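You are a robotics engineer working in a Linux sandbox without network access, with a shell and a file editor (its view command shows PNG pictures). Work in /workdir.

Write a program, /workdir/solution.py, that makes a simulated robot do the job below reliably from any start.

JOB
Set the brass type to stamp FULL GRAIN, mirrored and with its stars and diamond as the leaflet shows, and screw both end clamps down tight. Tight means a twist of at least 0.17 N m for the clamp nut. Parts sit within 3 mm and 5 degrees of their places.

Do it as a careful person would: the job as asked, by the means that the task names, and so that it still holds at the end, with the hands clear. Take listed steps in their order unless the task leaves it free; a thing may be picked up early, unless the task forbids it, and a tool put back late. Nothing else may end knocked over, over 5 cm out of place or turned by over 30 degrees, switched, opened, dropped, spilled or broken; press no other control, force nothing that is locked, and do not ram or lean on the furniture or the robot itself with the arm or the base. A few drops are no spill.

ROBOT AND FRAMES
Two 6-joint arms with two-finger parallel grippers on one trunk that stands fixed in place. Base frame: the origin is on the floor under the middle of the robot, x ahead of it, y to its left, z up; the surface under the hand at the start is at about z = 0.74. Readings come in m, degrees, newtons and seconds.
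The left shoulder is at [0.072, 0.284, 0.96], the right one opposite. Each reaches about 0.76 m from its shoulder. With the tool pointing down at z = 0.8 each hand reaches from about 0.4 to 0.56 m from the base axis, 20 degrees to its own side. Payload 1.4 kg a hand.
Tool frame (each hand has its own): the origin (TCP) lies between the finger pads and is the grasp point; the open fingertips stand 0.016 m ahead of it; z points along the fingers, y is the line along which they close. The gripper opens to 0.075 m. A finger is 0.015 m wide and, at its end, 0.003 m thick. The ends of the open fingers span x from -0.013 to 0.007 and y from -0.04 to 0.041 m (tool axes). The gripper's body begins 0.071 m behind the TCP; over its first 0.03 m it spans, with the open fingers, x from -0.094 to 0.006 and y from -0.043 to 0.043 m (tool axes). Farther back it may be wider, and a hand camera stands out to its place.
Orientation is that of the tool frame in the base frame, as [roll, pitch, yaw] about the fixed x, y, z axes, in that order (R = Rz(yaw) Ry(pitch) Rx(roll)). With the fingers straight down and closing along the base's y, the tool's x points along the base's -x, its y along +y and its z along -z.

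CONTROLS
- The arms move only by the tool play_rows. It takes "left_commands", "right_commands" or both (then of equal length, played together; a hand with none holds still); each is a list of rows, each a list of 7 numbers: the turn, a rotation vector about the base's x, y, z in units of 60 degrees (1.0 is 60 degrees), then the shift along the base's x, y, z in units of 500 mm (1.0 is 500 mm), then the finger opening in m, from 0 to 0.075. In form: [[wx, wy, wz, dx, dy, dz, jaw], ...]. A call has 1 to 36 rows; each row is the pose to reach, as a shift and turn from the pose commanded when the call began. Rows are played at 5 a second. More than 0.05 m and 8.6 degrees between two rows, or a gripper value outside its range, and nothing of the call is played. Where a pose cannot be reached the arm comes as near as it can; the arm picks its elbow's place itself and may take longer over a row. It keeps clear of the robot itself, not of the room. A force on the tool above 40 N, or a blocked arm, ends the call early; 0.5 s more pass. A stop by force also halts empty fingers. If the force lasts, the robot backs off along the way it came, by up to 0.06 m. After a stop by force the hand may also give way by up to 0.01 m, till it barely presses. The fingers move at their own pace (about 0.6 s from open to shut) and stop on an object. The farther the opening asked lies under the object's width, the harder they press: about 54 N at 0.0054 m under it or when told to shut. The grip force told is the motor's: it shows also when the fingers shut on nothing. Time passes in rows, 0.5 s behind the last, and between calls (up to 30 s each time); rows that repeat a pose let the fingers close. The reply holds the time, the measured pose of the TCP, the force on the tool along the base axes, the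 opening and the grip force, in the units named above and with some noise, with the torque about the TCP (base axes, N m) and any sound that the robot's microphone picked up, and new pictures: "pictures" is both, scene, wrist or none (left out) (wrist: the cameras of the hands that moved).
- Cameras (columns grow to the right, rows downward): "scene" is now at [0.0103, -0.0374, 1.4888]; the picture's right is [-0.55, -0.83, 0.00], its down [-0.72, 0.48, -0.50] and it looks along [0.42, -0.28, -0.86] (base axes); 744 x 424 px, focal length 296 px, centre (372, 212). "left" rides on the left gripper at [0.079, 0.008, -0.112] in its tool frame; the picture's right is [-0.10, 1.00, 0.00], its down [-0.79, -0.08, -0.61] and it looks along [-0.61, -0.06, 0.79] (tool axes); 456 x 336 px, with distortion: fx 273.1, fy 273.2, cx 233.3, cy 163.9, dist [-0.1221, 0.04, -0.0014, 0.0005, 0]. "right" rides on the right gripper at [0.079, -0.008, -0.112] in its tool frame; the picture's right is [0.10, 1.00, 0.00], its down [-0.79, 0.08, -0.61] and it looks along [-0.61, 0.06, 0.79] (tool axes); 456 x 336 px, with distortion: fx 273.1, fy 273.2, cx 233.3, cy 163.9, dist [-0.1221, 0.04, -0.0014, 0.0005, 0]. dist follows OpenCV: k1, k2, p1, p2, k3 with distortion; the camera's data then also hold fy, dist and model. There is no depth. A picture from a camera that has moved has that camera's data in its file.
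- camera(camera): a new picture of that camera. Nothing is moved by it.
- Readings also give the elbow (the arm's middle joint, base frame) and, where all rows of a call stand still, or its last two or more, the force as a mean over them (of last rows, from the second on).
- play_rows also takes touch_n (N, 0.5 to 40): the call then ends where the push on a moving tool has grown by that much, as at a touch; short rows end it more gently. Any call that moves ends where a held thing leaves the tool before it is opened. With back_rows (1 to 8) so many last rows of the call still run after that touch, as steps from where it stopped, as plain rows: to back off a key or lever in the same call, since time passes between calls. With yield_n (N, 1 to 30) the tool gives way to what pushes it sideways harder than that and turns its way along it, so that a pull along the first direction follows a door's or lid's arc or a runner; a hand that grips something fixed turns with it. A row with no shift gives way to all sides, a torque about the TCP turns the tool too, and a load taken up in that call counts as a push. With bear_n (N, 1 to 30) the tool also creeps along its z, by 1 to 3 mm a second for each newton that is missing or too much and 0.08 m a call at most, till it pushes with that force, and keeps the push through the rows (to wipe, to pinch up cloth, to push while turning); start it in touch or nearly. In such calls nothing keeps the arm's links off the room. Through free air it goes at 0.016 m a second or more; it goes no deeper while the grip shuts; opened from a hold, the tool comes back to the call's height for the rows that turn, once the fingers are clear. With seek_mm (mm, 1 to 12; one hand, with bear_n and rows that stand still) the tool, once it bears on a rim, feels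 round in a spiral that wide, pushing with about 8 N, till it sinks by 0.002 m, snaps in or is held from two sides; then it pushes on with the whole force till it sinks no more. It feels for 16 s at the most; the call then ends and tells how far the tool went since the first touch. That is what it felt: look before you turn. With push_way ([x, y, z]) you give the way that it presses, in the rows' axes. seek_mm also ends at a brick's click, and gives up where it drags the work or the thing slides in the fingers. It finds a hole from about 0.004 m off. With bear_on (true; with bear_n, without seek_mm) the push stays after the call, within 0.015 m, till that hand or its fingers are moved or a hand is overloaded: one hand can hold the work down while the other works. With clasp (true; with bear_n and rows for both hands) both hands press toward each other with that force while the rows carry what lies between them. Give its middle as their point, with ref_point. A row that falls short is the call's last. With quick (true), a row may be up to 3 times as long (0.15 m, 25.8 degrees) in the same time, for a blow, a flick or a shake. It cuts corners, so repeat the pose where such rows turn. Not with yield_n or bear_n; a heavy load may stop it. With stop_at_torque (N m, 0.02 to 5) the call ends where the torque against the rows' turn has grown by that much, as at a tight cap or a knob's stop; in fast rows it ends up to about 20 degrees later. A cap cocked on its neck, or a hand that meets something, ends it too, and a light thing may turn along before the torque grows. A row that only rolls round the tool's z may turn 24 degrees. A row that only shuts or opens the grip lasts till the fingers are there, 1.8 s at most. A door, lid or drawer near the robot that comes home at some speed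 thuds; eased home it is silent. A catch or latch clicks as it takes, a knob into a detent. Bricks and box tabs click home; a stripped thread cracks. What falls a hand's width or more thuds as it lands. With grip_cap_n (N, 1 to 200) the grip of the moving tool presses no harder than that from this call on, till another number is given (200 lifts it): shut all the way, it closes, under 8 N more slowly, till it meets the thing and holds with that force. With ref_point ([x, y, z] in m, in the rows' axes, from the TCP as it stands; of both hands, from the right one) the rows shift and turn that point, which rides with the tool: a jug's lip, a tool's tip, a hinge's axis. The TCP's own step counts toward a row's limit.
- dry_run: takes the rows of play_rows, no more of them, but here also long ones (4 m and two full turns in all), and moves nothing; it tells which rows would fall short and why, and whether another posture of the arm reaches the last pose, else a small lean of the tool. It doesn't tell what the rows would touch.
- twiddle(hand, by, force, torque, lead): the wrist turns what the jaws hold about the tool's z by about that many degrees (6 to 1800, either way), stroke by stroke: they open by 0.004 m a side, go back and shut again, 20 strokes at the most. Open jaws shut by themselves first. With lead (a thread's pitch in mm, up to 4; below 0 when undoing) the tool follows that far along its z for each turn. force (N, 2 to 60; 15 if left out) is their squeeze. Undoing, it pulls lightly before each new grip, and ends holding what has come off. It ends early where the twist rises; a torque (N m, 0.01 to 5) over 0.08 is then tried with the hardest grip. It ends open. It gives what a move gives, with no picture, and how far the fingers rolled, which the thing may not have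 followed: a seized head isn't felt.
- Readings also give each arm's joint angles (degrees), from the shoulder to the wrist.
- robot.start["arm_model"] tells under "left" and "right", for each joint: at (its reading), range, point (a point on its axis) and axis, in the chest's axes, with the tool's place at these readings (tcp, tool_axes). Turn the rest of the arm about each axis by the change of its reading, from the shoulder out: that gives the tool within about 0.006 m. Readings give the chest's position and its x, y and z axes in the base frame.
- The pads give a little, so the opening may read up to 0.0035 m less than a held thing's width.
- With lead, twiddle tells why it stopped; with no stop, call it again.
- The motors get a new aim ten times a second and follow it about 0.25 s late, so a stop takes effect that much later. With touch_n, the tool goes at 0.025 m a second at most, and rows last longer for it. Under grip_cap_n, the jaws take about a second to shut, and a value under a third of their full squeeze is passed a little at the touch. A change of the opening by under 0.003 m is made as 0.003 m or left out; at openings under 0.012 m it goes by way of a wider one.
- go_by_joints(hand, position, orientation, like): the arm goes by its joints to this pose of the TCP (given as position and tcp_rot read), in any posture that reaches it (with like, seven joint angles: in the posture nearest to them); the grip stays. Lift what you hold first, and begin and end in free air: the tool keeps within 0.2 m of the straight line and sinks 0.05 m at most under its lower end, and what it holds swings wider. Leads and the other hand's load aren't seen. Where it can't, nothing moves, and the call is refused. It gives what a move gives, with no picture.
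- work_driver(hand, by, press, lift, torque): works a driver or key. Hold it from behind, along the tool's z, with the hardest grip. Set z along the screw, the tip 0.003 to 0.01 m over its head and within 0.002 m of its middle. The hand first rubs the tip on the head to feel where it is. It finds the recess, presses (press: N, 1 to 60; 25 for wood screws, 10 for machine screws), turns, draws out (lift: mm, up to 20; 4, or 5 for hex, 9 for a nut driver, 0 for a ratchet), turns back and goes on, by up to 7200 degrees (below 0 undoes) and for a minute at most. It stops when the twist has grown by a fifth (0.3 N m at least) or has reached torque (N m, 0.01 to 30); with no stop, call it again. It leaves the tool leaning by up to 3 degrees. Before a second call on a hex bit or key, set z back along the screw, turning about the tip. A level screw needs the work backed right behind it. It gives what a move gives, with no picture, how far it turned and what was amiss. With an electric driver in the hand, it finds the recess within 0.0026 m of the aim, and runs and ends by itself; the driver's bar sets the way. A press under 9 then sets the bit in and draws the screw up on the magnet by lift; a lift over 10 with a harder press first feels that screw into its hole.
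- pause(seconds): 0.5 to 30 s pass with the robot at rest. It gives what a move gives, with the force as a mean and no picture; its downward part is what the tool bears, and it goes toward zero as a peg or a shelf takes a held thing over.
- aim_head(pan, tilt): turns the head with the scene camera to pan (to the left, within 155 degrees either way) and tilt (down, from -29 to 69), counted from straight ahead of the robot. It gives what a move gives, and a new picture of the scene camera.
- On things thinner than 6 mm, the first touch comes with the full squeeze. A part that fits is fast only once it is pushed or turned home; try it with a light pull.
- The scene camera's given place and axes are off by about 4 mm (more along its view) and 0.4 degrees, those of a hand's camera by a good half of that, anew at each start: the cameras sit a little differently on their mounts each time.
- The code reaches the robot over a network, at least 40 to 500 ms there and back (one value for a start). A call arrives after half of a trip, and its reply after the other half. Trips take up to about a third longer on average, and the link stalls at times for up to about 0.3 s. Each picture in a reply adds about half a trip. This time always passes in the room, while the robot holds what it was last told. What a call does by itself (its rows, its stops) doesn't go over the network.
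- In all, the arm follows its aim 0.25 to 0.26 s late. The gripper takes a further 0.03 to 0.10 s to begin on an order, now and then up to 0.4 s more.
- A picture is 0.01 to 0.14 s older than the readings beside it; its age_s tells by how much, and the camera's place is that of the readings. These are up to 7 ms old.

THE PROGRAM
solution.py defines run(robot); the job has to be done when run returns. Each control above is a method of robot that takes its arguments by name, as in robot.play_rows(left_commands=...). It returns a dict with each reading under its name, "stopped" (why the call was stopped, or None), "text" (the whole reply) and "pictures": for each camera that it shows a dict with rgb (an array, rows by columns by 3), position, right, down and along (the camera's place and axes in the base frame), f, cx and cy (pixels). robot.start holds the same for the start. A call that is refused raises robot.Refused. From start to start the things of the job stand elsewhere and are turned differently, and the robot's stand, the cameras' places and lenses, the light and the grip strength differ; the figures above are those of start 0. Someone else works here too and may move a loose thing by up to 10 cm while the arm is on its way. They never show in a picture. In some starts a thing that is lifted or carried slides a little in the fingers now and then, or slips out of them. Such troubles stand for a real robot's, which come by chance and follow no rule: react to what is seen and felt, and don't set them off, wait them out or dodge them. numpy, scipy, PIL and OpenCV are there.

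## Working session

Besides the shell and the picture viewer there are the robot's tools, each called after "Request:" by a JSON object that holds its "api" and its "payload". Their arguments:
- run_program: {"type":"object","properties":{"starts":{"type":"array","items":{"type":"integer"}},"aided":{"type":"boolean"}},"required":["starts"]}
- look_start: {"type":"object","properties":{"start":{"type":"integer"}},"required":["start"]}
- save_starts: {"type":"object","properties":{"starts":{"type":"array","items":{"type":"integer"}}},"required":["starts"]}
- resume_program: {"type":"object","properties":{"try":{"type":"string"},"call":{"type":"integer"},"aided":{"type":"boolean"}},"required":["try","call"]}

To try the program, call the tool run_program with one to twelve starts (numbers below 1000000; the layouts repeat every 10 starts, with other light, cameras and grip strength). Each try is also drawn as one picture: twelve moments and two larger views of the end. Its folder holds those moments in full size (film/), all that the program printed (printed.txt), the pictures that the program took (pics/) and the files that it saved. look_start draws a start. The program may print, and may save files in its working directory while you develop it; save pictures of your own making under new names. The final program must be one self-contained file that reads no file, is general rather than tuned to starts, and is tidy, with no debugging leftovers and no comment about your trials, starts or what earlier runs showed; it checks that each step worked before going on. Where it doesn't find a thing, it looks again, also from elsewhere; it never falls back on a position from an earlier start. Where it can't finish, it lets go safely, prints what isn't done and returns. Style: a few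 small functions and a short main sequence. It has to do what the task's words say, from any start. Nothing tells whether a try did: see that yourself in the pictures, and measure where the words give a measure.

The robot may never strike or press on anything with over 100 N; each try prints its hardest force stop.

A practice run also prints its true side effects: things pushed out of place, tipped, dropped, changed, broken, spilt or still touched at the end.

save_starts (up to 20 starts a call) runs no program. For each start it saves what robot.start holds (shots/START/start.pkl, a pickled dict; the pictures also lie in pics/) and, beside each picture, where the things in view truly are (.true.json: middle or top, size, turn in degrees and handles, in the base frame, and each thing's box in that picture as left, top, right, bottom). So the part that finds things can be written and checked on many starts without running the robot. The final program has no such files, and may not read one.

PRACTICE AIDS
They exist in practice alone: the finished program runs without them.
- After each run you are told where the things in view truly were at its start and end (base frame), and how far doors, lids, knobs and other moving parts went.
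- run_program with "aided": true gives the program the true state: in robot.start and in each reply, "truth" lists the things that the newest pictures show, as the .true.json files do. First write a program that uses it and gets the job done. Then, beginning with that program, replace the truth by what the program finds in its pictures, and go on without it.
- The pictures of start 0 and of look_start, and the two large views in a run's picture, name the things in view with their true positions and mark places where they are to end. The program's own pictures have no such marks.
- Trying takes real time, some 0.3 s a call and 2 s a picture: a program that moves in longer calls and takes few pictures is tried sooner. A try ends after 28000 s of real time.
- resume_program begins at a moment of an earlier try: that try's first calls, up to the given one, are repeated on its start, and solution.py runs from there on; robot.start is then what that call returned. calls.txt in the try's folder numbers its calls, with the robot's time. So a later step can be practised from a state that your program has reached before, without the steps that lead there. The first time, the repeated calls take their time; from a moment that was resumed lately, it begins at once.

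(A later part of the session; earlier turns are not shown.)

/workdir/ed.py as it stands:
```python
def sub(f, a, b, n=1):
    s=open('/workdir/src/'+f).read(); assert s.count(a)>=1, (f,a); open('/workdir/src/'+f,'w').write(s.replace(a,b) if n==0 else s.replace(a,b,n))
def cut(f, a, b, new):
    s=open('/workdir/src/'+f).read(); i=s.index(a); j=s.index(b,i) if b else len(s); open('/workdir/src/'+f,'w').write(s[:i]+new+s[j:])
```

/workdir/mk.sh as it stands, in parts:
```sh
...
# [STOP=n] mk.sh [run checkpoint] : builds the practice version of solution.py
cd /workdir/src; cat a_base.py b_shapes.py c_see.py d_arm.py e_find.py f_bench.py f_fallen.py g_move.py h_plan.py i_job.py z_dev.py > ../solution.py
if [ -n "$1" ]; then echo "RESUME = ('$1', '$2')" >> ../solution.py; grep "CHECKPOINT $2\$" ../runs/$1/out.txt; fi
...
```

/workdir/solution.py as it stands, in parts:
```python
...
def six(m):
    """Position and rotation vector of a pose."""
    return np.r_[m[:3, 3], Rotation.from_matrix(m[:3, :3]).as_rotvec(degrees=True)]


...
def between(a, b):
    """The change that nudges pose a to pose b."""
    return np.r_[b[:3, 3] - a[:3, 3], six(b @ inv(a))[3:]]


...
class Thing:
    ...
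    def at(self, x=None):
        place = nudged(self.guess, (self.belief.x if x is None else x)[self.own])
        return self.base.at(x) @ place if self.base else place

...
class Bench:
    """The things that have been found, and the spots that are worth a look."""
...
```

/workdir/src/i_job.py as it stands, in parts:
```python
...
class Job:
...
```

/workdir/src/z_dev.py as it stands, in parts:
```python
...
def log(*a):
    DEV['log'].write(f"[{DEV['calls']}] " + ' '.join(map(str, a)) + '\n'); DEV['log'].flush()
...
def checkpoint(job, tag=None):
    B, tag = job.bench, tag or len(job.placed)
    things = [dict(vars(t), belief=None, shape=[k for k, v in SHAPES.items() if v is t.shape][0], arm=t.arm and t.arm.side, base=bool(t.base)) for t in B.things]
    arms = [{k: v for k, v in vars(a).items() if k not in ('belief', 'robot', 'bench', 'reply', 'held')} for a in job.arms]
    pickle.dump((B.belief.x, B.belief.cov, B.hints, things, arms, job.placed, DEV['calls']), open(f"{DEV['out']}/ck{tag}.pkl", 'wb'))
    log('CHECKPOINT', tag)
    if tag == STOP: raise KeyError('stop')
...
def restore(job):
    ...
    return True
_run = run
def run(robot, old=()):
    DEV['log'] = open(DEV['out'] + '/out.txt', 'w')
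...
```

```bash
cd /workdir; cat src/g_move.py src/h_plan.py
```

```text
# ---------------------------------------------------------------- moving

class Arm(ArmModel):
    """Moves one arm; all poses are true poses of its tool."""

    def __init__(self, robot, bench, side):
        super().__init__(bench.belief, side)
        self.robot, self.bench, self.reply, self.jaw, self.held = robot, bench, robot.start, 75, None
        self.home = shift(230, 400 * np.sign(self.root[1, 3]), 990) @ spin(2, 30 * np.sign(self.root[1, 3])) @ DOWN
        self.parked = self.calibrated = False

    @property
    def reading(self):
        return read_pose(self.reply, self.side)

    @property
    def tool(self):
        return self.truth(self.reading)(self.belief.x)

    @property
    def opening(self):
        return self.reply[self.side + '_opening'] * 1000

    @property
    def twist(self):
        return self.reply[self.side + '_ft_torque'][2]

    def note(self, reply):
        """Takes in the reply to a move, and makes sure that all went well."""
        before, self.reply, self.parked = self.reading, reply, False
        moved = between(before, self.reading)
        self.belief.forget(self.slack_slots, np.exp(-(norm(moved[:3]) + 3 * norm(moved[3:])) / 30), SLACK)
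        if self.held and self.opening < 1.5:
            self.bench.lose(self.held)
            self.held = None
            raise Trouble('the part slipped out of the fingers')
        if reply['stopped']:
            raise Trouble(reply['stopped'])

    def play(self, readings, **options):
        """Goes through these readings, with more of them where they lie too far apart for a row."""
        way = []
        for last, this in zip([self.reading, *readings], readings):
            change = between(last, this)
            rows = int(max(norm(change[:3]) / 48, norm(change[3:]) / 8.4)) + 1
            way += [nudged(last, change * (k + 1) / rows) for k in range(rows)]
        changes = [between(self.reading, reading) for reading in way[:36]]
        rows = [np.r_[change[3:] / 60, change[:3] / 500, self.jaw / 1000].tolist() for change in changes]
        self.note(self.robot.play_rows(**{self.side + '_commands': rows}, **options))
        if way[36:]:
            self.play(way[36:], **options)

    def line(self, tool, step=30.0):
        change = between(self.reading, self.reading_for(tool))
        rows = int(max(norm(change[:3]) / step, norm(change[3:]) / 6)) + 1
        self.play([nudged(self.reading, change * (k + 1) / rows) for k in range(rows)])

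    def settle(self, tool, within=1.2, tries=5):
        """Goes straight to a pose, and ends with a fading shiver that frees the joints from their friction."""
        for _ in range(tries):
            change = between(self.reading, self.reading_for(tool))
            if norm(change[:3]) < within and norm(change[3:]) < within:
                break
            change *= max(.65, 1 - 1.3 / (norm(change) + .1))  # The joints tend to overshoot.
            rows = int(max(norm(change[:3]) / 8, norm(change[3:]) / 4)) + 3
            way = [nudged(self.reading, change * (1 - np.cos(np.pi * (k + 1) / rows)) / 2) for k in range(rows)]
            shiver = np.outer(np.linspace(1, 0, 11) * (-1) ** np.arange(11), (.12, .6, -.6, .75, .75, .75))
            self.play([*way, *chain(self.root, joints(self.root, way[-1]) + shiver)[-1]])

    def bear(self, depth, way=(0, 0, 0)):
        """Sinks by up to this depth, till the hand bears down lightly, while it goes a way to the side."""
        down = unit(between(self.reading, self.reading_for(shift(z=-10) @ self.tool))[:3])
        rows = [shift(*step) @ self.reading for step in np.linspace((0, 0, 0), way, int(min(depth + 8, 36)))]
        self.play(rows, bear_n=3, push_way=down.tolist())

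    def follow(self, tools):
        self.play([self.reading_for(tool) for tool in tools])

    def grip(self, jaw):
        self.jaw = min(jaw, 75)
        self.play([self.reading] * 2)

    def outline(self):
        """Points all over the hand and what it holds."""
        points = hand_points(self.opening, max(self.opening, self.jaw))
        return np.vstack([points, apply(self.held.at(), self.held.shape.corners)]) if self.held else points

    def route(self, tool):
        """The readings along the lowest clear way, by the joints, from over the hand to over a pose; None if there is none."""
        reliefs, points = [Relief(self.bench.things, margin, 34) for margin in (2, 9, 20)], self.outline()
        for widest, via, height in itertools.product((2, 1, 0), ([], [self.home]), range(0, 250, 10)):
            ends = np.array([self.over(end, max(0, TABLE_Z + height - end[2, 3])) for end in (self.tool, tool)])
            corners = self.angles(np.array([ends[0], *via, ends[1]]))
            way = np.vstack([np.linspace(a, b, int(abs(b - a).max() / 2) + 2) for a, b in zip(corners, corners[1:])])
            readings = chain(self.root, way)[-1]
            # The berth that things are given widens on the way out, and narrows on the way in.
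            berths = np.minimum(abs(way[:, None] - way[[0, -1]]).max(2).min(1) // 6, widest).astype(int)
            if all(reliefs[k].room(self.truth(one)(self.belief.x), points) > 12 for k, one in zip(berths, readings)):
                return readings

    def travel(self, tool):
        """Goes up, over and down."""
        readings = self.route(tool)
        if readings is None:
            raise Trouble('there is no clear way')
        rise = between(self.reading, readings[0])
        lift = [nudged(self.reading, rise * k / 6) for k in range(7)]
        if norm(rise[:3]) > 5:
            self.play(spaced(lift))
        self.play(spaced([self.reading, *readings]))
        if norm(between(self.tool, tool)[:3]) > 5:
            self.line(tool)

    def park(self):
        if not self.parked:
            self.travel(self.home)
            self.parked = True

    def look(self):
        view = self.view(self.robot.camera(camera=self.side)['pictures'][self.side], self.reading, self.opening)
        self.bench.observe(view)
        return view

    def measure_mount(self, picture):
        """Learns where the camera sits from the outline of the fingers."""
        view = self.view(picture, self.reading, self.opening)
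        tips = Thing(self.belief, 'fingers', np.eye(4), [0] * 6, fingers(self.opening))
        view.balance(np.mgrid[10:440:10, 10:230:10].T.reshape(-1, 2) * 1.0)
        view.free[60:200, 4:-4], view.free[200:], tips.arm = 1, 0, self
        return locate(view, tips, [], .4)

    def vantages(self, point, distances, sides, rows, face=(0, 0, 1)):
        """Merits and poses, best first, from which the camera has a clear view of a face at a point."""
        tilts, yaws, distance, side, row = np.array(list(itertools.product(
            range(-24, 37, 12), range(0, 360, 15), distances, sides, rows))).T
        aims = apply(self.nominal_mount, unit(np.c_[side, row, np.ones(len(row))]) * distance[:, None])
        tools = spin(2, yaws) @ spin(1, -tilts) @ DOWN
        tools[:, :3, 3] = point - np.einsum('nij,nj->ni', tools[:, :3, :3], aims)
        q, sights = self.angles(tools), (tools @ self.nominal_mount)[:, :3, 3] - point
        merit = (np.minimum(leeway(q), 15) / 2 + 20 * np.minimum(273 * (sights @ face) / distance ** 2, 1.25) - 6 * abs(side)
                 + 10 * row - abs(q - joints(self.root, self.reading)).max(1) / 25)
        order = np.argsort(-merit)
        order = order[leeway(q[order]) > 3]
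        bodies = [(thing.shape, shift(*-point) @ thing.at()) for thing in self.bench.things if thing.shape.radius > 50]
        order = order[cast(bodies, sights[order])[0] > 1][:600]
        order = order[Relief(self.bench.things, 25, 34).room(tools[order], hand_points(75, 75)) > 16]
        return [(merit[k], tools[k]) for k in order]


def spaced(readings):
    """Leaves out the readings that aren't needed to keep the rows short enough."""
    kept = readings[:1]
    for this, following in zip(readings[1:], readings[2:]):
        change = between(kept[-1], following)
        if norm(change[:3]) > 42 or norm(change[3:]) > 7.5:
            kept.append(this)
    return kept[1:] + readings[-1:]

# ---------------------------------------------------------------- planning grasps

Grasp = namedtuple('Grasp', 'merit arm hold width')  # The hold is the pose of the tool in the frame of the part.
JAW_ROOM = 11  # How much wider than a part the fingers open round it.
UPRIGHT = 8  # A part that leans by more has to be stood up first.
YAWS, PITCHES = box(range(0, 360, 15), range(0, 360, 4), [0]).T[:2]  # All the ways to turn the hand to a part.
TURNS = spin(2, YAWS) @ spin(1, PITCHES) @ DOWN


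@functools.cache
def holds(shape, way):
    """The holds with the hand turned one way, how well the pads cover the part in each, and its width between them."""
    frame = shift(*shape.solids[0].mean(0)) @ spin(2, YAWS[way])
    width = round(np.ptp(apply(inv(frame), shape.solids[0])[:, 1]))
    turn, face = spin(1, PITCHES[way]) @ DOWN, box(np.arange(-12.5, 13), [0], np.arange(-14.5, 15))
    offsets, cover = box(np.arange(-14, 22.), [0], np.arange(-22, 6, 1.5)), []
    for side in 1, -1:
        touched = face[shape.distance(apply(frame, face + (0, side * (width / 2 - 1.2), 0))) < 0]
        x, _, z = np.moveaxis(apply(inv(turn), touched) - offsets[:, None], -1, 0)
        area = ((x < PAD_FRONT - .5) & (z < TIP - .5) & (z > -11) & (x > PAD_BACK + .5 + .92 * (z - TIP))).sum(1)
        cover.append(area / np.clip(.45 * len(touched), 1, 80))
    if shape is SHAPES['nut'] and PITCHES[way] == 0:
        cover.append(2 * (offsets[:, 0] == 0))
    tools = np.tile(frame @ turn, (len(offsets), 1, 1))
    tools[:, :3, 3] = apply(frame @ turn, offsets)
    tips = apply(tools, box((PAD_BACK, PAD_FRONT), (-width / 2 - 4, width / 2 + 4), [TIP]))
    cover = np.min(cover, 0) * (shape.distance(tips.reshape(-1, 3)).reshape(-1, 4).min(1) > 2.5)
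    return tools[cover > .4], cover[cover > .4], width


def fallen(place):
    """Whether a part at this pose does not stand upright on the table."""
    return tilt(place) > UPRIGHT or place[2, 3] > TABLE_Z + 4


def turn_in_jaws(shape, grasp, opening):
    """The least turn about its middle that makes a part as narrow as the jaws are now; None if none does."""
    if shape is SHAPES['lump']:
        return np.eye(4)
    middle = shift(*shape.solids[0].mean(0))
    for angle in sorted(range(-75, 76, 3), key=abs):
        turn = middle @ spin(2, angle) @ inv(middle)
        if -1 < np.ptp(apply(inv(grasp.hold) @ turn, shape.solids[0])[:, 1]) - opening < (3 if angle == 0 else 1.6):
            return turn


class Station:
    """A pose at which a part is taken or put, and how well each way to hold it works there."""

    def __init__(self, arms, part, place, reliefs, rise, allowed=True):
        self.part, self.place, self.reliefs, self.known = part, place, reliefs, {}
        tools = place @ shift(*part.shape.solids[0].mean(0)) @ TURNS @ shift(z=-11)
        usable = (tools[:, 2, 2] < -.47) & (abs(tools[:, 2, 1]) < .6) & allowed
        if tilt(place) > UPRIGHT and part.name != 'nut':
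            usable &= YAWS % 90 == 0
        self.ease = np.full((len(arms), len(TURNS)), -99.0)
        for ease, arm in zip(self.ease, arms):
            least = np.minimum(*(leeway(arm.angles(shift(z=up) @ tools[usable])) for up in (0, rise)))
            ease[usable] = np.where(least > -6, np.minimum(least / 20, np.minimum(least / 4, .6)) - tools[usable, 2, 2] - 1.6 - .1 * arm.parked, -99)

    def room(self, way):
        """What it costs each hold of this way that the hand comes close to things."""
        if way not in self.known:
            tools, _, width = holds(self.part.shape, way)
            tools, points = self.place @ tools, hand_points(width - 1, width + JAW_ROOM)
            cost = np.full(len(tools), -99.0)
            free = np.flatnonzero(self.reliefs[0].room(tools, points[::7]) > 2.5)
            for relief, room, toll in zip(self.reliefs[::-1], (3.5, 2.5, 2.5), (0, -.3, -1.2)):
                clear = relief.room(tools[free], points) > room
                cost[free[clear]], free = toll, free[~clear]
            self.known[way] = cost
        return self.known[way]


def best_grasp(arms, one, other, least):
    """The best grasp that works at two stations, if it has more than the least merit."""
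    bounds = np.minimum(one.ease, other.ease) + 1.1 - .5 * (YAWS % 90 > 0) * (one.part.name != 'nut')
    found = None
    for k, way in zip(*np.unravel_index(np.argsort(-bounds, None), bounds.shape)):
        if bounds[k, way] < least + .02:
            break
        tools, cover, width = holds(one.part.shape, way)
        merit = bounds[k, way] - 1.1 + np.minimum(cover, .9 + np.minimum(cover, 2) / 10)
        for station in one, other:
            if merit.max(initial=-99) > least:
                merit = merit + station.room(way)
        if merit.max(initial=-99) > least:
            least = merit.max()
            found = Grasp(least, arms[k], tools[merit.argmax()], width)
    return found


def free_spots(bench, others):
    """Spots of the table with room round them, those in front of the holder first."""
    spots = box(range(-200, 301, 25), range(-200, 126, 25), [0])
    spots = apply(bench.holder.at(), spots[np.argsort(norm(spots - (30, -110, 0), axis=1))])
    relief, chosen = Relief(others, 40), []
    for x, y, _ in spots:
        if relief.room(shift(x, y, TABLE_Z), np.zeros((1, 3))) == 0 and all(norm(spot - (x, y)) > 60 for spot in chosen):
            chosen.append(np.array([x, y]))
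    return chosen[:8]


NUT_JAW, SWEEP_STEP = 33, 8


def longest_sweep(bench, arms, nut):
    """The arm that can turn a nut the farthest in one stroke, and the holds along that stroke."""
    relief, runs = Relief([thing for thing in bench.things if thing is not nut], 1), []
    for lean, arm in itertools.product((0, 14, -14), arms):
        sweep = shift(z=17) @ spin(2, -SWEEP_STEP * np.arange(720 // SWEEP_STEP)) @ spin(1, lean) @ DOWN @ shift(z=-11)
        tools = shift(z=TABLE_Z + BASE_TOP + FOOT - nut.at()[2, 3]) @ nut.at() @ sweep
        usable = (relief.room(tools, hand_points(24, NUT_JAW)) > 0) & (leeway(arm.angles(tools)) > 2)
        runs += [(len(sweep[run]) - 3 * arm.parked - abs(lean) / 2, arm, sweep[run]) for run, in find_objects(label(usable)[0])]
    if not runs:
        raise Trouble('no hand can turn the nut')
    return max(runs, key=lambda run: run[0])[1:]


def spare_place(bench, arm):
    """A free place on the table where this arm can put what it holds."""
    lying = arm.held.shape.resting(arm.tool @ arm.held.at())
    places = [shift(*spot) @ spin(2, yaw) @ lying for spot in free_spots(bench, bench.things) for yaw in range(0, 360, 30)]
    tools = np.array(places) @ inv(arm.held.at())
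    room = Relief(bench.things, 6).room(tools, hand_points(arm.opening, arm.opening + JAW_ROOM))
    return places[np.argmax(np.minimum(leeway(arm.angles(tools)), 15) + 5 * np.minimum(room, 0))]


def plan(bench, arms, part, goals, allowed=True, floor=0):
    """The next move of a part, if any: the grasp, where to, and whether that is one of its goals or a spot for a new grasp."""
    others = [thing for thing in bench.things if thing is not part]
    loose, close = [Relief(others, margin) for margin in (2.5, 6)], [Relief(others, margin, floor) for margin in (.6, 2)]
    here, lying = Station(arms, part, part.at(), [Relief(others, .6), *loose], 20), part.shape.resting(part.at())
    ends = [Station(arms, part, goal, close, 45, allowed) for goal in goals]
    least, choice = -2.5, None
    for end in ends:
        if grasp := best_grasp(arms, here, end, least):
            least, choice = grasp.merit, (grasp, end.place, True)
    least += .35
    for spot in free_spots(bench, others):
        if least > .7 - .5 * (tilt(lying) > UPRIGHT):
            break
        for yaw in range(0, 360 if tilt(lying) > UPRIGHT else PERIOD[part.name], 15):
            stage = Station(arms, part, shift(*spot) @ spin(2, yaw) @ lying, loose, 35)
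            first = best_grasp(arms, here, stage, least)
            for second in filter(None, (first and best_grasp(arms, end, stage, least) for end in ends)):
                if min(first.merit, second.merit) > least:
                    least, choice = min(first.merit, second.merit) + .05, (first, stage.place, False)
    return choice


def plan_righting(bench, arms, part):
    """The next move of a fallen part: it is put down so near to upright, or else to its side, that it tips there."""
    spots = free_spots(bench, [thing for thing in bench.things if thing is not part])[:2]
    for lean, least, most in (12, 0, 103), (70, 66, 161), (102, 98, 180):
        if least <= tilt(part.at()) <= most:
            leaning = [part.shape.laid((spin(2, side) @ spin(1, lean))[:3, 2]) for side in range(0, 360, 90)]
            goals = [shift(*spot) @ spin(2, yaw) @ one for spot in spots for yaw in range(0, 360, 30) for one in leaning]
            if choice := plan(bench, arms, part, goals):
                return *choice[:2], False


def plan_drag(bench, arms, middle):
    """The arm and the pose with which to press on a part round a point, and the way along which it has the most room."""
    holder = bench.holder.at()
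    paths = middle + apply(spin(2, heading(holder) + np.arange(0, 360, 15)), box(range(5, 61, 5), [0], [0]))
    blocked = np.maximum(4 - Relief(bench.things, 6).room(np.eye(4), paths[:, :, None]), 0).sum(1)
    way = paths[np.argmin(blocked + norm(paths[:, -1] - apply(holder, np.array([30, -110, 0])), axis=1) / 8), 6] - middle
    tools = shift(*middle) @ TURNS[TURNS[:, 2, 2] < -.6] @ shift(-1.75, 0, -TIP)
    relief, ends = Relief(bench.things, 1.5), [shift(z=5) @ tools, shift(*way[:2], 5) @ tools]
    room = np.min([relief.room(end, hand_points(0, 0)) for end in ends], 0)
    merits = np.array([np.min([leeway(arm.angles(end)) for end in ends], 0).clip(None, 10) / 10 for arm in arms])
    merits += np.minimum(room, 0) - tools[:, 2, 2]
    if merits.max() < 0:
        raise Trouble('a part lies where no hand gets at it')
    k, turn = np.unravel_index(merits.argmax(), merits.shape)
    return arms[k], tools[turn], way
```

```bash
cd /workdir; cat src/i_job.py
```

```text
# ---------------------------------------------------------------- the job

LOOSE, SNUG = (1.8, 1.3, 3.5, 1.2, 1.2, 1.2), (1, 1, 2.5, 1, 1, 1)  # How well to aim before lowering a part.
TIGHT = .25  # In N m: the twist asked for, the wrist's own friction and a margin.


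class Job:
    def __init__(self, robot):
        self.robot, self.bench, self.able, self.tried, self.placed = robot, Bench(), [], [], []
        self.arms = [Arm(robot, self.bench, side) for side in ('right', 'left')]

    def use(self, arm):
        for other in self.arms:
            if other is not arm:
                other.park()
        return arm

    def prepare(self):
        for arm in self.arms:
            arm.measure_mount(self.robot.start['pictures'][arm.side])
        self.survey()
        self.calibrate_arms()

    def calibrate_arms(self):
        self.able = [arm for arm in self.arms[::-1] if self.calibrate(arm)][::-1]
        if not self.able:
            raise Trouble('no hand camera makes out the holder')

    def calibrate(self, arm):
        """Looks at the whole holder from postures that differ as much as they can, till three looks agree."""
        holder, postures, agreed, arm.calibrated = self.bench.holder, [], 0, False
        for distance in 310, 270, 240, 330, 290, 250, 310, 270, 240:
            tools = np.array([tool for _, tool in arm.vantages((holder.at() @ shift(z=WALL_TOP))[:3, 3], [distance], [0], (-.2, -.3))])
            if not len(tools):
                continue
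            corners = apply(inv(tools @ arm.nominal_mount) @ holder.at(), holder.shape.at[::10])
            side, row = abs(corners[..., 0]) / corners[..., 2], corners[..., 1] / corners[..., 2]
            framed = ((side < .75) & (row > -.52) & (row < np.where(side < .2, .2, -.05))).mean(1)
            q = arm.angles(tools)
            k = np.argmax(300 * framed + np.min([norm(q - old, axis=1) for old in postures] + [100 - np.arange(len(q))], 0))
            postures.append(q[k])
            self.use(arm).travel(tools[k])
            if not agreed:
                arm.forget()
            arm.look()
            agreed = agreed + 1 if holder.seen else 0
            if agreed == 3:
                arm.calibrated = True
                return True

    def inspect(self, spot, face=(0, 0, 1)):
        """Looks at a spot with the camera that gets the best view of it, if one can."""
        room = Relief([self.bench.holder, *self.bench.named('board')], 12).room(np.eye(4), spot[None])
        spot = spot + (0, 0, max(0, 3 - room))
        options = [(merit - 3 * arm.parked, arm, tool) for arm in self.able
                   for merit, tool in arm.vantages(spot, (170, 210, 260), (-.35, 0, .35), (-.25, -.4), face)[:3]]
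        for _, arm, tool in sorted(options, key=lambda option: -option[0]):
            if arm.route(tool) is not None:
                self.use(arm).travel(tool)
                return arm.look()

    def examine(self, view, spot, warm):
        """Looks at a patch from all round, to find out whether a missing part has fallen there, and how."""
        bench, sights = self.bench, [sight(self.bench, view, warm)]
        for side in range(0, 360, 90):
            if bench.missing() and (view := self.inspect(spot, .75 * (spin(2, side) @ spin(1, 60))[:3, 2])):
                sights.append(sight(bench, view, warm))
        names = [name for name in sorted(bench.missing()) if is_warm(name) == warm]
        if len(sights) < 3 or not 0 < len(names) < 3:
            return
        middle, votes = triangulate(sights, spot)
        log('VOTES', middle, votes, len(sights))
        cover, place, name = max(((*fallen_pose(sights, name, middle), name) for name in names), key=lambda found: found[0])
        log('FALLEN', name, cover, place[:3, 3], place[2, :3], heading(place))
        if cover > .65 and far(place[:3, 3], [thing.at()[:3, 3] for thing in bench.named(name)]):
            bench.things.append(Thing(bench.belief, name, place, [2, 2, .7, 2, 2, 3]))
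        elif votes > 1.5:
            self.dislodge(middle)

    def dislodge(self, middle):
        """Takes whatever lies round a point to a free spot; where the fingers don't fit round it, draws it out."""
        bench, middle = self.bench, np.r_[middle[:2], max(middle[2], TABLE_Z + 7)]
        lump = Thing(bench.belief, 'lump', shift(*middle) @ spin(2, heading(bench.holder.at())), [0] * 6)
        goals = [shift(*spot, TABLE_Z + 25) @ spin(2, yaw) for spot in free_spots(bench, bench.things)[:3] for yaw in range(0, 360, 30)]
        if move := plan(bench, self.able, lump, goals):
            grasp, place, _ = move
            log('DISLODGE', grasp.arm.side, grasp.merit, grasp.hold[:3, 3], tilt(grasp.hold @ DOWN), heading(grasp.hold))
            bench.things.append(lump)
            self.pick(lump, grasp)
            self.set_down(grasp.arm, place)
        else:
            self.drag(*plan_drag(bench, self.able, middle))

    def drag(self, arm, tool, way):
        """Presses on a part with the shut fingers, and draws it along."""
        log('DRAG', arm.side, tool[:3, 3], tilt(tool @ DOWN), way)
        self.bench.hints.insert(0, apply(tool, np.array([0, 0, TIP])) + way)
        arm.jaw = 0
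        self.use(arm).travel(arm.over(tool, 45))
        arm.look()
        arm.settle(shift(z=20) @ tool, 1.5)
        arm.bear(16)
        log('pressing', between(tool, arm.tool))
        arm.bear(2, way)
        log('dragged', between(tool, arm.tool))
        self.retreat(arm)

    def park(self):
        for arm in self.arms:
            arm.park()

    def survey(self):
        """Takes in the table with the scene camera, and turns the head if it doesn't find what it needs."""
        self.park()
        for pan in None, -20, 10, -45, 35:
            reply = self.robot.camera(camera='scene') if pan is None else self.robot.aim_head(pan=pan, tilt=55)
            if self.bench.overview(reply['pictures']['scene']):
                return
        raise Trouble('the holder, the board or the leaflet is not to be seen')

    def search(self):
        """Looks at patches that nothing explains, and then all over the table, till all parts are known."""
        bench = self.bench
        for more in None, self.survey, bench.doubt_everything:
            aimed, examined = [], []
            if more and bench.missing():
                more()
            while bench.missing() and (fresh := [spot for spot in bench.hints if far(spot, aimed)]):
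                aimed.append(fresh[0])
                view = self.inspect(fresh[0])
                for point, warm in bench.patches if view else ():
                    if norm(point - fresh[0]) < 45 and warm in map(is_warm, bench.missing()) and far(point, examined):
                        examined.append(point)
                        self.examine(view, point, warm)
        if bench.missing():
            raise Hopeless(f'{", ".join(sorted(bench.missing()))} not found')

    def pick(self, part, grasp):
        """Takes a part, and tells by how much the jaws have turned it."""
        arm, name, expected = self.use(grasp.arm), part.name, part.at()
        arm.jaw = grasp.width + JAW_ROOM
        arm.travel(arm.over(expected @ grasp.hold, 50))
        for height, within in (26, 2.5), (0, 1.5), (0, 1.5):
            part.loosen(np.diag([.5, .5, 0, 0, 0, .5]))
            arm.look()
            if not part.seen and height > 0 and not fallen(expected):
                self.bench.lose(part)
            if part not in self.bench.named(name) or norm(between(expected, part.at())) > 10:
                raise Trouble(f'the {name} is not where it was')
            arm.settle(shift(z=height) @ part.at() @ grasp.hold, within)
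        miss = between(inv(grasp.hold), inv(arm.tool) @ part.at())
        if norm(miss[:3]) > 6:
            raise Trouble(f'the hand does not get to the {name}')
        arm.grip(0)
        turn = turn_in_jaws(part.shape, grasp, arm.opening)
        log('grip error', miss, 'opening', arm.opening, grasp.width, turn is not None and round(heading(turn)))
        if turn is None:
            self.bench.lose(part)
            raise Trouble(f'the fingers missed the {name}')
        part.put(nudged(inv(grasp.hold), miss * (1, 0, 1, 0, 1, 0)) @ turn, [.6, .4, .6, .5, .5, .5], arm)
        if name != 'nut' and 5 < heading(grasp.hold @ spin(2, 90)) % 90 < 85:
            part.loosen([[0, 0, 0, *10 * grasp.hold[2, :3]]])
        arm.held, self.tried, before = part, [], part.at()
        arm.line(shift(z=25) @ arm.tool, 10)
        arm.look()
        log('in hand', part.seen, between(before, part.at()))
        return turn

    def release(self, arm, place, sigma, base=None):
        part, arm.held = arm.held, None
        if fallen(place):
            self.bench.lose(part)
        part.put(place, sigma, base=base)
        self.retreat(arm)

    def retreat(self, arm):
        """Lifts the hand clear, open unless it carries a part."""
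        arm.grip(0 if arm.held else arm.opening + JAW_ROOM)
        arm.line(arm.over(arm.tool, 30), 8)
        arm.look()

    def set_down(self, arm, place):
        part = arm.held
        arm.travel(shift(z=30) @ place @ inv(part.at()))
        arm.look()
        arm.line(shift(z=8) @ place @ inv(part.at()), 8)
        arm.bear(6)
        log('set down', between(place, arm.tool @ part.at()))
        if between(place, arm.tool @ part.at())[2] > 8:
            raise Trouble(f'the {part.name} does not get down to the table')
        self.release(arm, place, [3, 3, .1, .05, .05, 2 * (part.name != 'nut')])

    def offset(self, arm, goal):
        return between(goal, inv(self.bench.holder.at()) @ arm.tool @ arm.held.at())

    def tool_for(self, arm, goal):
        return self.bench.holder.at() @ goal @ inv(arm.held.at())

    def align(self, arm, goal, within=LOOSE):
        """Brings the held part to a pose in the holder's frame, by sight."""
        for leniency in np.maximum(1, np.linspace(-.2, 1.8, 11)):
            arm.look()
            error = self.offset(arm, goal)
            log('align', error)
            if self.bench.holder.seen and (abs(error) / leniency < within).all():
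                return
            arm.settle(self.tool_for(arm, goal), .3, 1)
        raise Trouble(f'the {arm.held.name} cannot be brought over its place')

    def lower(self, arm, goal, height, entry, within=LOOSE):
        """Lowers the held part from a height over its goal till it bears; again if it stays on the entry."""
        aim = shift(z=height) @ goal
        for _ in range(4):
            self.align(arm, aim, within)
            arm.bear(height)
            log('down', self.offset(arm, goal), arm.reply[arm.side + '_contact_force'])
            if self.offset(arm, goal)[2] < entry:
                return
            arm.look()
            error = self.offset(arm, goal)
            aim = shift(*-.7 * error[:2]) @ aim
            arm.line(shift(z=max(height - error[2], 6)) @ arm.tool, 5)
        raise Trouble(f'the {arm.held.name} does not go down into its place')

    def hover(self, arm, goal):
        arm.travel(self.tool_for(arm, shift(z=12) @ goal))
        arm.held.loosen(np.diag([.3, .1, .3, .1, .3, .1]))
        arm.look()
        arm.settle(self.tool_for(arm, shift(z=2) @ goal), tries=1)

    def confirm(self, part):
        """Makes sure that a part is to be seen where it was put."""
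        for lean in 0, 30, -30:
            if not part.seen:
                self.inspect(apply(part.at(), part.shape.middle), (self.bench.holder.at() @ spin(0, lean))[:3, 2])
        if not part.seen:
            self.bench.lose(part)
            raise Trouble(f'the {part.name} is not in its place')

    def seat_type(self, arm, goal):
        part, holder, beside = arm.held, self.bench.holder, shift(-5.5) @ goal
        self.hover(arm, shift(z=29) @ beside)
        self.lower(arm, beside, 29, 4)
        floor = arm.tool[2, 3]
        for _ in range(8):
            error, lift = self.offset(arm, goal), np.clip(floor + 1 - arm.tool[2, 3], -1, 2)
            log('slide', error, arm.reply[arm.side + '_contact_force'])
            if error[0] > -.3:
                break
            arm.line(shift(*holder.at()[:3, 0] * (.4 - .7 * error[0]) + (0, 0, lift)) @ arm.tool, .8)
        for other in self.bench.things:
            if other.base:
                other.loosen([[1, 0, 0, 0, 0, 0]])
        self.release(arm, goal, [1.5, .3, .2, .5, .5, 1], holder)
        log('placed', part.seen, between(goal, inv(holder.at()) @ part.at()))

    def seat_clamp(self, arm, goal):
        """Pushes the row together with the clamp, lowers that over its stud and lets it slide home."""
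        part, holder, height = arm.held, self.bench.holder, STUD_TOP - BASE_TOP - SLIDE + 6
        self.hover(arm, shift(z=height) @ goal @ shift(7))
        self.align(arm, shift(z=height) @ goal @ shift(7))
        self.lower(arm, goal, height, height - 9, SNUG)
        self.release(arm, shift(z=-SLIDE) @ goal, [.3, .3, 1, 3, 1, 1], holder)
        log('placed', part.seen, between(shift(z=-SLIDE) @ goal, inv(holder.at()) @ part.at()))

    def seat_nut(self, arm, goal):
        start = shift(z=THREAD_TOP - BASE_TOP - FOOT) @ goal
        self.hover(arm, shift(z=17) @ start)
        self.lower(arm, start, 17, 6, SNUG)
        self.release(arm, start, [.2, .2, .5, .1, .1, 0], self.bench.holder)

    def tighten(self, nut):
        """Turns a nut stroke by stroke, till two strokes in a row end with the full twist."""
        arm, sweep = longest_sweep(self.bench, self.able, nut)
        log('sweep', arm.side, len(sweep), nut.seen)
        arm.jaw, tight = NUT_JAW, 0
        self.use(arm).travel(arm.over(nut.at() @ sweep[0], 30))
        arm.look()
        arm.settle(shift(z=16) @ nut.at() @ sweep[0], 1.5)
        for _ in range(9 * 360 // SWEEP_STEP // len(sweep) + 3):
            end, twist = self.stroke(arm, nut, sweep)
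            tight = tight + 1 if twist > TIGHT else 0
            if tight == 2:
                log('TIGHT', twist, nut.guess[2, 3])
                return self.retreat(arm)
            arm.follow(nut.at() @ sweep[end::-2])
        raise Hopeless('the nut does not get tight')

    def stroke(self, arm, nut, sweep):
        """Takes the nut, turns it bit by bit and lets it go. Tells where in the sweep that was, and with what twist."""
        arm.look()
        arm.settle(nut.at() @ sweep[0], 1.5, 3)
        e0 = between(nut.at() @ sweep[0], arm.tool)
        arm.grip(0)
        if abs(arm.opening - 24) > 2:
            self.retreat(arm)
            self.confirm(nut)
            raise Trouble('the fingers missed the nut')
        tw = []
        for bit in np.array_split(range(len(sweep)), max(1, len(sweep) // 7)):
            arm.follow(nut.at() @ sweep[[*bit, bit[-1]]])
            tw.append(arm.twist)
            if (twist := arm.twist) > TIGHT:
                break
        log('stroke', e0[:3], between(nut.at() @ sweep[bit[-1]], arm.tool), 'z', round(nut.guess[2, 3], 1), tw, nut.seen, arm.reply[arm.side + '_grasp_force'])
        nut.guess[2, 3] = max(nut.guess[2, 3] - bit[-1] * SWEEP_STEP / 360, BASE_TOP + FOOT)
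        arm.grip(NUT_JAW)
        return bit[-1], twist

    def recover(self):
        """Gets both hands empty and clear of the table."""
        for arm in self.arms:
            if not arm.parked:
                self.retreat(arm)
            if arm.held:
                self.set_down(arm, spare_place(self.bench, arm))
        for lump in self.bench.named('lump'):
            self.bench.lose(lump)

    def attempt(self, action, *arguments):
        """Does a step, and begins it anew after a mishap; after several, the arms are measured anew."""
        for again in range(9):
            try:
                if again:
                    self.recover()
                if again in (4, 7) and self.bench.holder:
                    self.calibrate_arms()
                return action(*arguments)
            except (Trouble, self.robot.Refused) as trouble:
                log('TROUBLE', trouble)
                reason = trouble
        raise Hopeless(reason)

    def fetch(self, name, goal):
        """Gets a part into a hand, held so that it can go to its goal."""
        bench, square = self.bench, PITCHES == 0 if name == 'nut' else YAWS % 180 == 0
        for _ in range(6):
            self.search()
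            part = max((part for part in bench.named(name) if not part.base), key=lambda part: fallen(part.at()))
            holder = bench.holder.at()
            goals = [holder @ goal @ spin(2, turn) for turn in range(0, 360, PERIOD[name])]
            move = plan_righting(bench, self.able, part) if fallen(part.at()) else plan(bench, self.able, part, goals, square, 41 * (name == 'clamp'))
            middle = apply(part.at(), part.shape.middle)
            self.tried.append(middle)
            if not move or sum(norm(middle - old) < 25 for old in self.tried) > 3:
                bench.lose(part)
                self.dislodge(middle)
                continue
            grasp, place, final = move
            log('PLAN', name, grasp.arm.side, f'merit {grasp.merit:.2f} width {grasp.width}', 'tilt', round(tilt(part.at() @ grasp.hold @ DOWN)), round(tilt(place @ grasp.hold @ DOWN)), grasp.hold[:3, 3], 'final' if final else six(inv(holder) @ place))
            turn = self.pick(part, grasp)
            if final:
                return grasp.arm, inv(holder) @ place
            self.set_down(grasp.arm, place @ turn if tilt(place) < UPRIGHT else place)
        raise Trouble(f'the {name} cannot be held the right way')

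    def seated(self, name, goal):
        place = self.bench.holder.at() @ goal
        return [part for part in self.bench.named(name) if part.base and norm((part.at() - place)[:2, 3]) < 6.5]

    def fit_part(self, name, goal):
        if not self.seated(name, goal):
            {'clamp': self.seat_clamp, 'nut': self.seat_nut}.get(name, self.seat_type)(*self.fetch(name, goal))
        for part in self.seated(name, goal):
            if name in TYPES:
                self.confirm(part)
            elif name == 'nut':
                self.tighten(part)


def steps():
    """The parts in their order, with their places in the holder's frame."""
    edge = sum(TYPES[name][0] for name in TEXT) / 2
    for name in TEXT:
        yield name, shift(edge - TYPES[name][0] / 2, 0, FLOOR)
        edge -= TYPES[name][0]
    for end in 0, 180:
        yield 'clamp', spin(2, end) @ shift(STUD - HOLE, 0, BASE_TOP + SLIDE)
    for end in 0, 180:
        yield 'nut', spin(2, end) @ shift(STUD, 0, BASE_TOP + FOOT)


def run(robot):
    job, todo = Job(robot), list(steps())
    try:
        if not restore(job):
            job.attempt(job.prepare)
        del todo[:len(job.placed)]
        while todo:
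            checkpoint(job)
            job.attempt(job.fit_part, *todo[0])
            job.placed.append(todo[0][0])
            del todo[0]
        log('FINISHED')
    except Hopeless as reason:
        log('HOPELESS', reason)
        print(f'Not set in the holder: {", ".join(name for name, _ in todo)}; {reason}.')
    try:
        job.attempt(job.recover)
        job.attempt(job.park)
    except Hopeless as reason:
        print(f'The hands are not parked: {reason}.')
```

```bash
cd /workdir; cat src/x_drop2.py; cat ov.sh lg.sh mo.sh; nproc; python3 - <<'E'
from ed import *
sub('i_job.py', "self.robot, self.bench, self.able, self.tried, self.placed = robot, Bench(), [], [], []", "self.robot, self.bench, self.able, self.tried = robot, Bench(), [], []")
sub('i_job.py', "arm.held, self.tried, before = part, [], part.at()", "arm.held, self.tried = part, []\n        log('holding', six(part.at()))")
sub('i_job.py', "log('in hand', part.seen, between(before, part.at()))", "log('in hand', part.seen, six(part.at()))")
sub('i_job.py', "        e0 = between(nut.at() @ sweep[0], arm.tool)\n", "        log('stroke from', between(nut.at() @ sweep[0], arm.tool)[:3])\n")
sub('i_job.py', "        tw = []\n", "")
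sub('i_job.py', "            tw.append(arm.twist)\n", "")
sub('i_job.py', "log('stroke', e0[:3], between", "log('stroke', between")
sub('i_job.py', "round(nut.guess[2, 3], 1), tw, nut.seen", "round(nut.guess[2, 3], 1), twist, nut.seen")
sub('i_job.py', """        if not restore(job):
            job.attempt(job.prepare)
        del todo[:len(job.placed)]
        while todo:
            checkpoint(job)
            job.attempt(job.fit_part, *todo[0])
            job.placed.append(todo[0][0])
""", """        job.attempt(job.prepare)
        while todo:
            job.attempt(job.fit_part, *todo[0])
""")
sub('z_dev.py', "_run = run\n", """_attempt = Job.attempt
def attempt(job, action, *arguments):
    if action == job.prepare:
        job.placed, job.index = [], 0
        if restore(job): return
    if action != job.fit_part: return _attempt(job, action, *arguments)
    job.index += 1
    if job.index > len(job.placed):
        checkpoint(job)
        _attempt(job, action, *arguments)
        job.placed.append(arguments[0])
Job.attempt = attempt
_run = run
""")
E
cat > fin.sh <<'E'
#!/bin/bash
# builds the final solution.py
cd /workdir/src; python3 - <<'P'
import re
parts=[open(f+'.py').read().strip('\n') for f in 'a_base b_shapes c_see d_arm e_find f_bench f_fallen g_move h_plan i_job'.split()]
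s='\n\n\n'.join(parts)+'\n'
s=re.sub(r'(?m)^ *log\(.*\n','',s)
open('../solution.py','w').write(s)
P
cd ..; python3 -m py_compile solution.py; python3 -m pyflakes solution.py 2>/dev/null; wc -l solution.py; awk 'length>130' solution.py | wc -l
E
chmod +x fin.sh; ./fin.sh; grep -n "log\b" solution.py
```

```text
# practice only: lets parts go over the holder, to exercise the recovery
_hover, DROPPED = Job.hover, set()
WHICH = range(3, 16)
SKIP = 0
def hover(self, arm, goal):
    key = len(self.placed)
    if key not in DROPPED and key in WHICH:
        DROPPED.add(key)
        rng = np.random.default_rng(int(abs(self.bench.belief.x[:20]).sum() * 1000))
        d = rng.uniform(-25, 25), rng.uniform(-30, 8), rng.uniform(8, 14)
        if leeway(arm.angles(self.tool_for(arm, shift(*d) @ goal))) < -5: d = 0, d[1], 8
        arm.travel(self.tool_for(arm, shift(*d) @ goal))
        log('DROP', arm.held.name, six(inv(self.bench.holder.at()) @ arm.tool @ arm.held.at())[:3])
        arm.grip(arm.opening + 7)
        arm.grip(0)
    _hover(self, arm, goal)
Job.hover = hover
_search = Job.search
def search(self):
    lost = self.bench.missing()
    try: _search(self)
    finally:
        if lost and self.placed:
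            back = inv(self.bench.holder.at())
            for name in lost:
                log('FOUND', name, [(apply(back @ t.at(), t.shape.middle).round().tolist(), versus(t, DEV['last'])) for t in self.bench.named(name) if not t.base],
                    'TRUE', [(apply(back, np.multiply(t['centre'], 1000)).round().tolist(), t['tilt']) for t in DEV['last'] if tname(t['name']) == name])
Job.search = search
def tighten(self, nut): pass
Job.tighten = tighten
#!/bin/bash
# ov.sh run : short overview
for d in /workdir/runs/$1*; do echo "== $d"; grep -h 'TROUBLE\|FALLEN\|slid \|HOPELESS\|FINISHED\|TIGHT\|Error\|placed False\|STOPPED' $d/out.txt | grep -v 'torque\|twist' | cut -c1-${2:-130} | head -${3:-25}; done
#!/bin/bash
# lg.sh run [from-pattern] : the log without routine looks
awk "/${2:-PLAN}/{p=1} p" /workdir/runs/$1*/out.txt | grep -v 'look [a-z]* [0-9.]*s *\(holder\)\?\( \?[a-zA-Z]*\*\)\? *$' | grep -v 'changed by as much' | cut -c1-${3:-170}
#!/bin/bash
# mo.sh run from to [cols] [scale] : montage of the overlays between two calls
cd /workdir; python3 mont.py v/a.png ${4:-3} ${5:-0.6} $(for k in $(seq $2 $3); do f=runs/$1/o$(printf %04d $k).jpg; [ -f $f ] && echo $f; done | head -12)
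2
1677 solution.py
11
```

Request:
{"api": "run_program", "payload": {"starts": [2001,2012,2023,2036]}}

```text
start 2001: the program ran to its end; ended at 2262 s after 855 calls; force stops 0; side effects: none; picture: runs/053_start2001/film.png
truly, at the start (base frame, m): star type middle [0.559, 0.121, 0.752], turned 118.0 degrees; letter f type middle [0.428, -0.053, 0.752], turned 165.0 degrees; letter u type middle [0.369, -0.027, 0.752], turned -67.0 degrees; letter l type middle [0.479, -0.405, 0.752], turned 83.0 degrees; letter l type middle [0.624, -0.21, 0.752], turned 116.0 degrees; diamond type middle [0.603, -0.175, 0.752], turned 95.0 degrees; letter g type middle [0.409, -0.403, 0.752], turned -113.0 degrees; letter r type middle [0.388, 0.117, 0.752], turned 91.0 degrees; letter a type middle [0.37, 0.048, 0.752], turned -52.0 degrees; letter i type middle [0.281, -0.154, 0.752], turned 62.0 degrees; letter n type middle [0.571, 0.009, 0.752], turned 63.0 degrees; star type middle [0.551, -0.079, 0.752], turned 126.0 degrees; end clamp middle [0.36, 0.261, 0.757], turned -14.0 degrees; end clamp middle [0.625, -0.045, 0.757], turned -169.0 degrees; clamp nut middle [0.448, 0.222, 0.751], turned -60.0 degrees; clamp nut middle [0.626, -0.124, 0.751], turned -42.0 degrees
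truly, at the end (base frame, m): star type middle [0.47, 0.102, 0.786], turned 90.0 degrees; letter f type middle [0.47, -0.029, 0.786], turned -90.0 degrees; letter u type middle [0.47, -0.015, 0.786], turned -90.0 degrees; letter l type middle [0.47, -0.002, 0.786], turned -90.0 degrees; letter l type middle [0.47, 0.011, 0.786], turned -90.0 degrees; diamond type middle [0.47, 0.022, 0.786], turned 90.0 degrees; letter g type middle [0.47, 0.034, 0.786], turned -90.0 degrees; letter r type middle [0.47, 0.05, 0.786], turned -90.0 degrees; letter a type middle [0.47, 0.066, 0.786], turned -90.0 degrees; letter i type middle [0.47, 0.078, 0.786], turned 90.0 degrees; letter n type middle [0.47, 0.089, 0.786], turned 90.0 degrees; star type middle [0.47, -0.041, 0.786], turned 90.0 degrees; end clamp middle [0.47, 0.135, 0.769], turned 90.0 degrees; end clamp middle [0.47, -0.076, 0.769], turned -89.0 degrees; clamp nut middle [0.47, 0.147, 0.769], turned 13.0 degrees; clamp nut middle [0.47, -0.088, 0.769], turned -151.0 degrees

start 2012: the program ran to its end; ended at 2218 s after 831 calls; force stops 0; side effects: none; picture: runs/053_start2012/film.png
truly, at the start (base frame, m): star type middle [0.617, 0.07, 0.752], turned -69.0 degrees; letter f type middle [0.567, 0.049, 0.752], turned -22.0 degrees; letter u type middle [0.634, -0.067, 0.752], turned 11.0 degrees; letter l type middle [0.534, -0.048, 0.752], turned 121.0 degrees; letter l type middle [0.639, -0.223, 0.752], turned 54.0 degrees; diamond type middle [0.395, -0.156, 0.752], turned -178.0 degrees; letter g type middle [0.561, -0.107, 0.752], turned -55.0 degrees; letter r type middle [0.385, -0.069, 0.752], turned 10.0 degrees; letter a type middle [0.615, -0.304, 0.752],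 turned -70.0 degrees; letter i type middle [0.366, -0.326, 0.752], turned 149.0 degrees; letter n type middle [0.253, -0.238, 0.752], turned 97.0 degrees; star type middle [0.364, -0.234, 0.752], turned -142.0 degrees; end clamp middle [0.461, 0.164, 0.757], turned -34.0 degrees; end clamp middle [0.538, 0.127, 0.757], turned -68.0 degrees; clamp nut middle [0.394, 0.274, 0.751], turned -112.0 degrees; clamp nut middle [0.33, 0.05, 0.751], turned -140.0 degrees
truly, at the end (base frame, m): star type middle [0.47, 0.051, 0.786], turned -90.0 degrees; letter f type middle [0.47, -0.08, 0.786], turned -90.0 degrees; letter u type middle [0.47, -0.066, 0.786], turned -90.0 degrees; letter l type middle [0.47, -0.053, 0.786], turned -90.0 degrees; letter l type middle [0.47, -0.04, 0.786], turned -90.0 degrees; diamond type middle [0.47, -0.029, 0.786], turned -90.0 degrees; letter g type middle [0.47, -0.017, 0.786], turned -90.0 degrees; letter r type middle [0.47, -0.001, 0.786], turned -90.0 degrees; letter a type middle [0.47, 0.015, 0.786], turned -90.0 degrees; letter i type middle [0.47, 0.027, 0.786], turned -90.0 degrees; letter n type middle [0.47, 0.038, 0.786], turned 90.0 degrees; star type middle [0.47, -0.092, 0.786], turned -90.0 degrees; end clamp middle [0.47, 0.085, 0.769], turned 91.0 degrees; end clamp middle [0.47, -0.125, 0.769], turned -91.0 degrees; clamp nut middle [0.47, 0.097, 0.769], turned -41.0 degrees; clamp nut middle [0.47, -0.138, 0.769], turned 116.0 degrees

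start 2023: the program ran to its end; ended at 1984 s after 871 calls; force stops 0; side effects: none; picture: runs/053_start2023/film.png
truly, at the start (base frame, m): star type middle [0.611, 0.107, 0.752], turned -45.0 degrees; letter f type middle [0.353, -0.252, 0.752], turned 140.0 degrees; letter u type middle [0.353, -0.18, 0.752], turned 128.0 degrees; letter l type middle [0.416, 0.015, 0.752], turned 135.0 degrees; letter l type middle [0.597, 0.032, 0.752], turned -156.0 degrees; diamond type middle [0.493, -0.338, 0.752], turned -80.0 degrees; letter g type middle [0.336, -0.067, 0.752], turned 25.0 degrees; letter r type middle [0.567, -0.033, 0.752], turned 8.0 degrees; letter a type middle [0.694, -0.236, 0.752], turned -83.0 degrees; letter i type middle [0.672, -0.297, 0.752], turned 120.0 degrees; letter n type middle [0.695, -0.074, 0.752], turned 55.0 degrees; star type middle [0.646, -0.003, 0.752], turned 96.0 degrees; end clamp middle [0.466, 0.336, 0.757], turned -126.0 degrees; end clamp middle [0.429, 0.173, 0.757], turned -151.0 degrees; clamp nut middle [0.449, 0.067, 0.751], turned -95.0 degrees; clamp nut middle [0.465, 0.253, 0.751], turned 9.0 degrees
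truly, at the end (base frame, m): star type middle [0.52, 0.102, 0.786], turned -90.0 degrees; letter f type middle [0.52, -0.029, 0.786], turned -91.0 degrees; letter u type middle [0.52, -0.016, 0.786], turned -91.0 degrees; letter l type middle [0.52, 0.011, 0.786], turned -91.0 degrees; letter l type middle [0.52, -0.002, 0.786], turned -91.0 degrees; diamond type middle [0.52, 0.022, 0.786], turned -90.0 degrees; letter g type middle [0.52, 0.034, 0.786], turned -90.0 degrees; letter r type middle [0.52, 0.049, 0.786], turned -90.0 degrees; letter a type middle [0.52, 0.065, 0.786], turned -90.0 degrees; letter i type middle [0.52, 0.077, 0.786], turned -90.0 degrees; letter n type middle [0.52, 0.088, 0.786], turned 90.0 degrees; star type middle [0.52, -0.042, 0.786], turned 90.0 degrees; end clamp middle [0.52, 0.135, 0.769], turned 90.0 degrees; end clamp middle [0.52, -0.075, 0.769], turned -90.0 degrees; clamp nut middle [0.52, -0.088, 0.769], turned -158.0 degrees; clamp nut middle [0.52, 0.147, 0.769], turned 80.0 degrees

start 2036: the program ran to its end; ended at 2466 s after 1071 calls; force stops 0; side effects: none; picture: runs/053_start2036/film.png
truly, at the start (base frame, m): star type middle [0.617, 0.022, 0.752], turned 5.0 degrees; letter f type middle [0.567, -0.01, 0.752], turned 24.0 degrees; letter u type middle [0.617, -0.244, 0.752], turned 112.0 degrees; letter l type middle [0.541, 0.094, 0.752], turned 119.0 degrees; letter l type middle [0.39, 0.083, 0.752], turned 138.0 degrees; diamond type middle [0.532, 0.18, 0.752], turned 112.0 degrees; letter g type middle [0.386, -0.068, 0.752], turned -100.0 degrees; letter r type middle [0.624, -0.142, 0.752], turned -31.0 degrees; letter a type middle [0.512, -0.093, 0.752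], turned -153.0 degrees; letter n type middle [0.25, -0.224, 0.752], turned -4.0 degrees; star type middle [0.366, -0.349, 0.752], turned 36.0 degrees; end clamp middle [0.369, 0.193, 0.757], turned -89.0 degrees; end clamp middle [0.625, -0.044, 0.757], turned 97.0 degrees; clamp nut middle [0.379, -0.018, 0.751], turned 162.0 degrees; letter o type middle [0.438, -0.184, 0.761], turned -90.0 degrees; painted tab middle [0.432, 0.438, 0.757], turned -85.0 degrees
truly, at the end (base frame, m): star type middle [0.47, 0.102, 0.786], turned -90.0 degrees; letter f type middle [0.47, -0.03, 0.786], turned -90.0 degrees; letter u type middle [0.47, -0.016, 0.786], turned -90.0 degrees; letter l type middle [0.47, 0.011, 0.786], turned -90.0 degrees; letter l type middle [0.47, -0.003, 0.786], turned -90.0 degrees; diamond type middle [0.47, 0.022, 0.786], turned 90.0 degrees; letter g type middle [0.47, 0.034, 0.786], turned -90.0 degrees; letter r type middle [0.47, 0.049, 0.786], turned -90.0 degrees; letter a type middle [0.47, 0.065, 0.786], turned -90.0 degrees; letter i type middle [0.47, 0.077, 0.786], turned -90.0 degrees; letter n type middle [0.47, 0.088, 0.786], turned -90.0 degrees; star type middle [0.47, -0.042, 0.786], turned 90.0 degrees; end clamp middle [0.47, -0.076, 0.769], turned -91.0 degrees; end clamp middle [0.47, 0.135, 0.769], turned 89.0 degrees; clamp nut middle [0.47, -0.088, 0.769], turned 57.0 degrees; clamp nut middle [0.47, 0.147, 0.769], turned -145.0 degrees
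```

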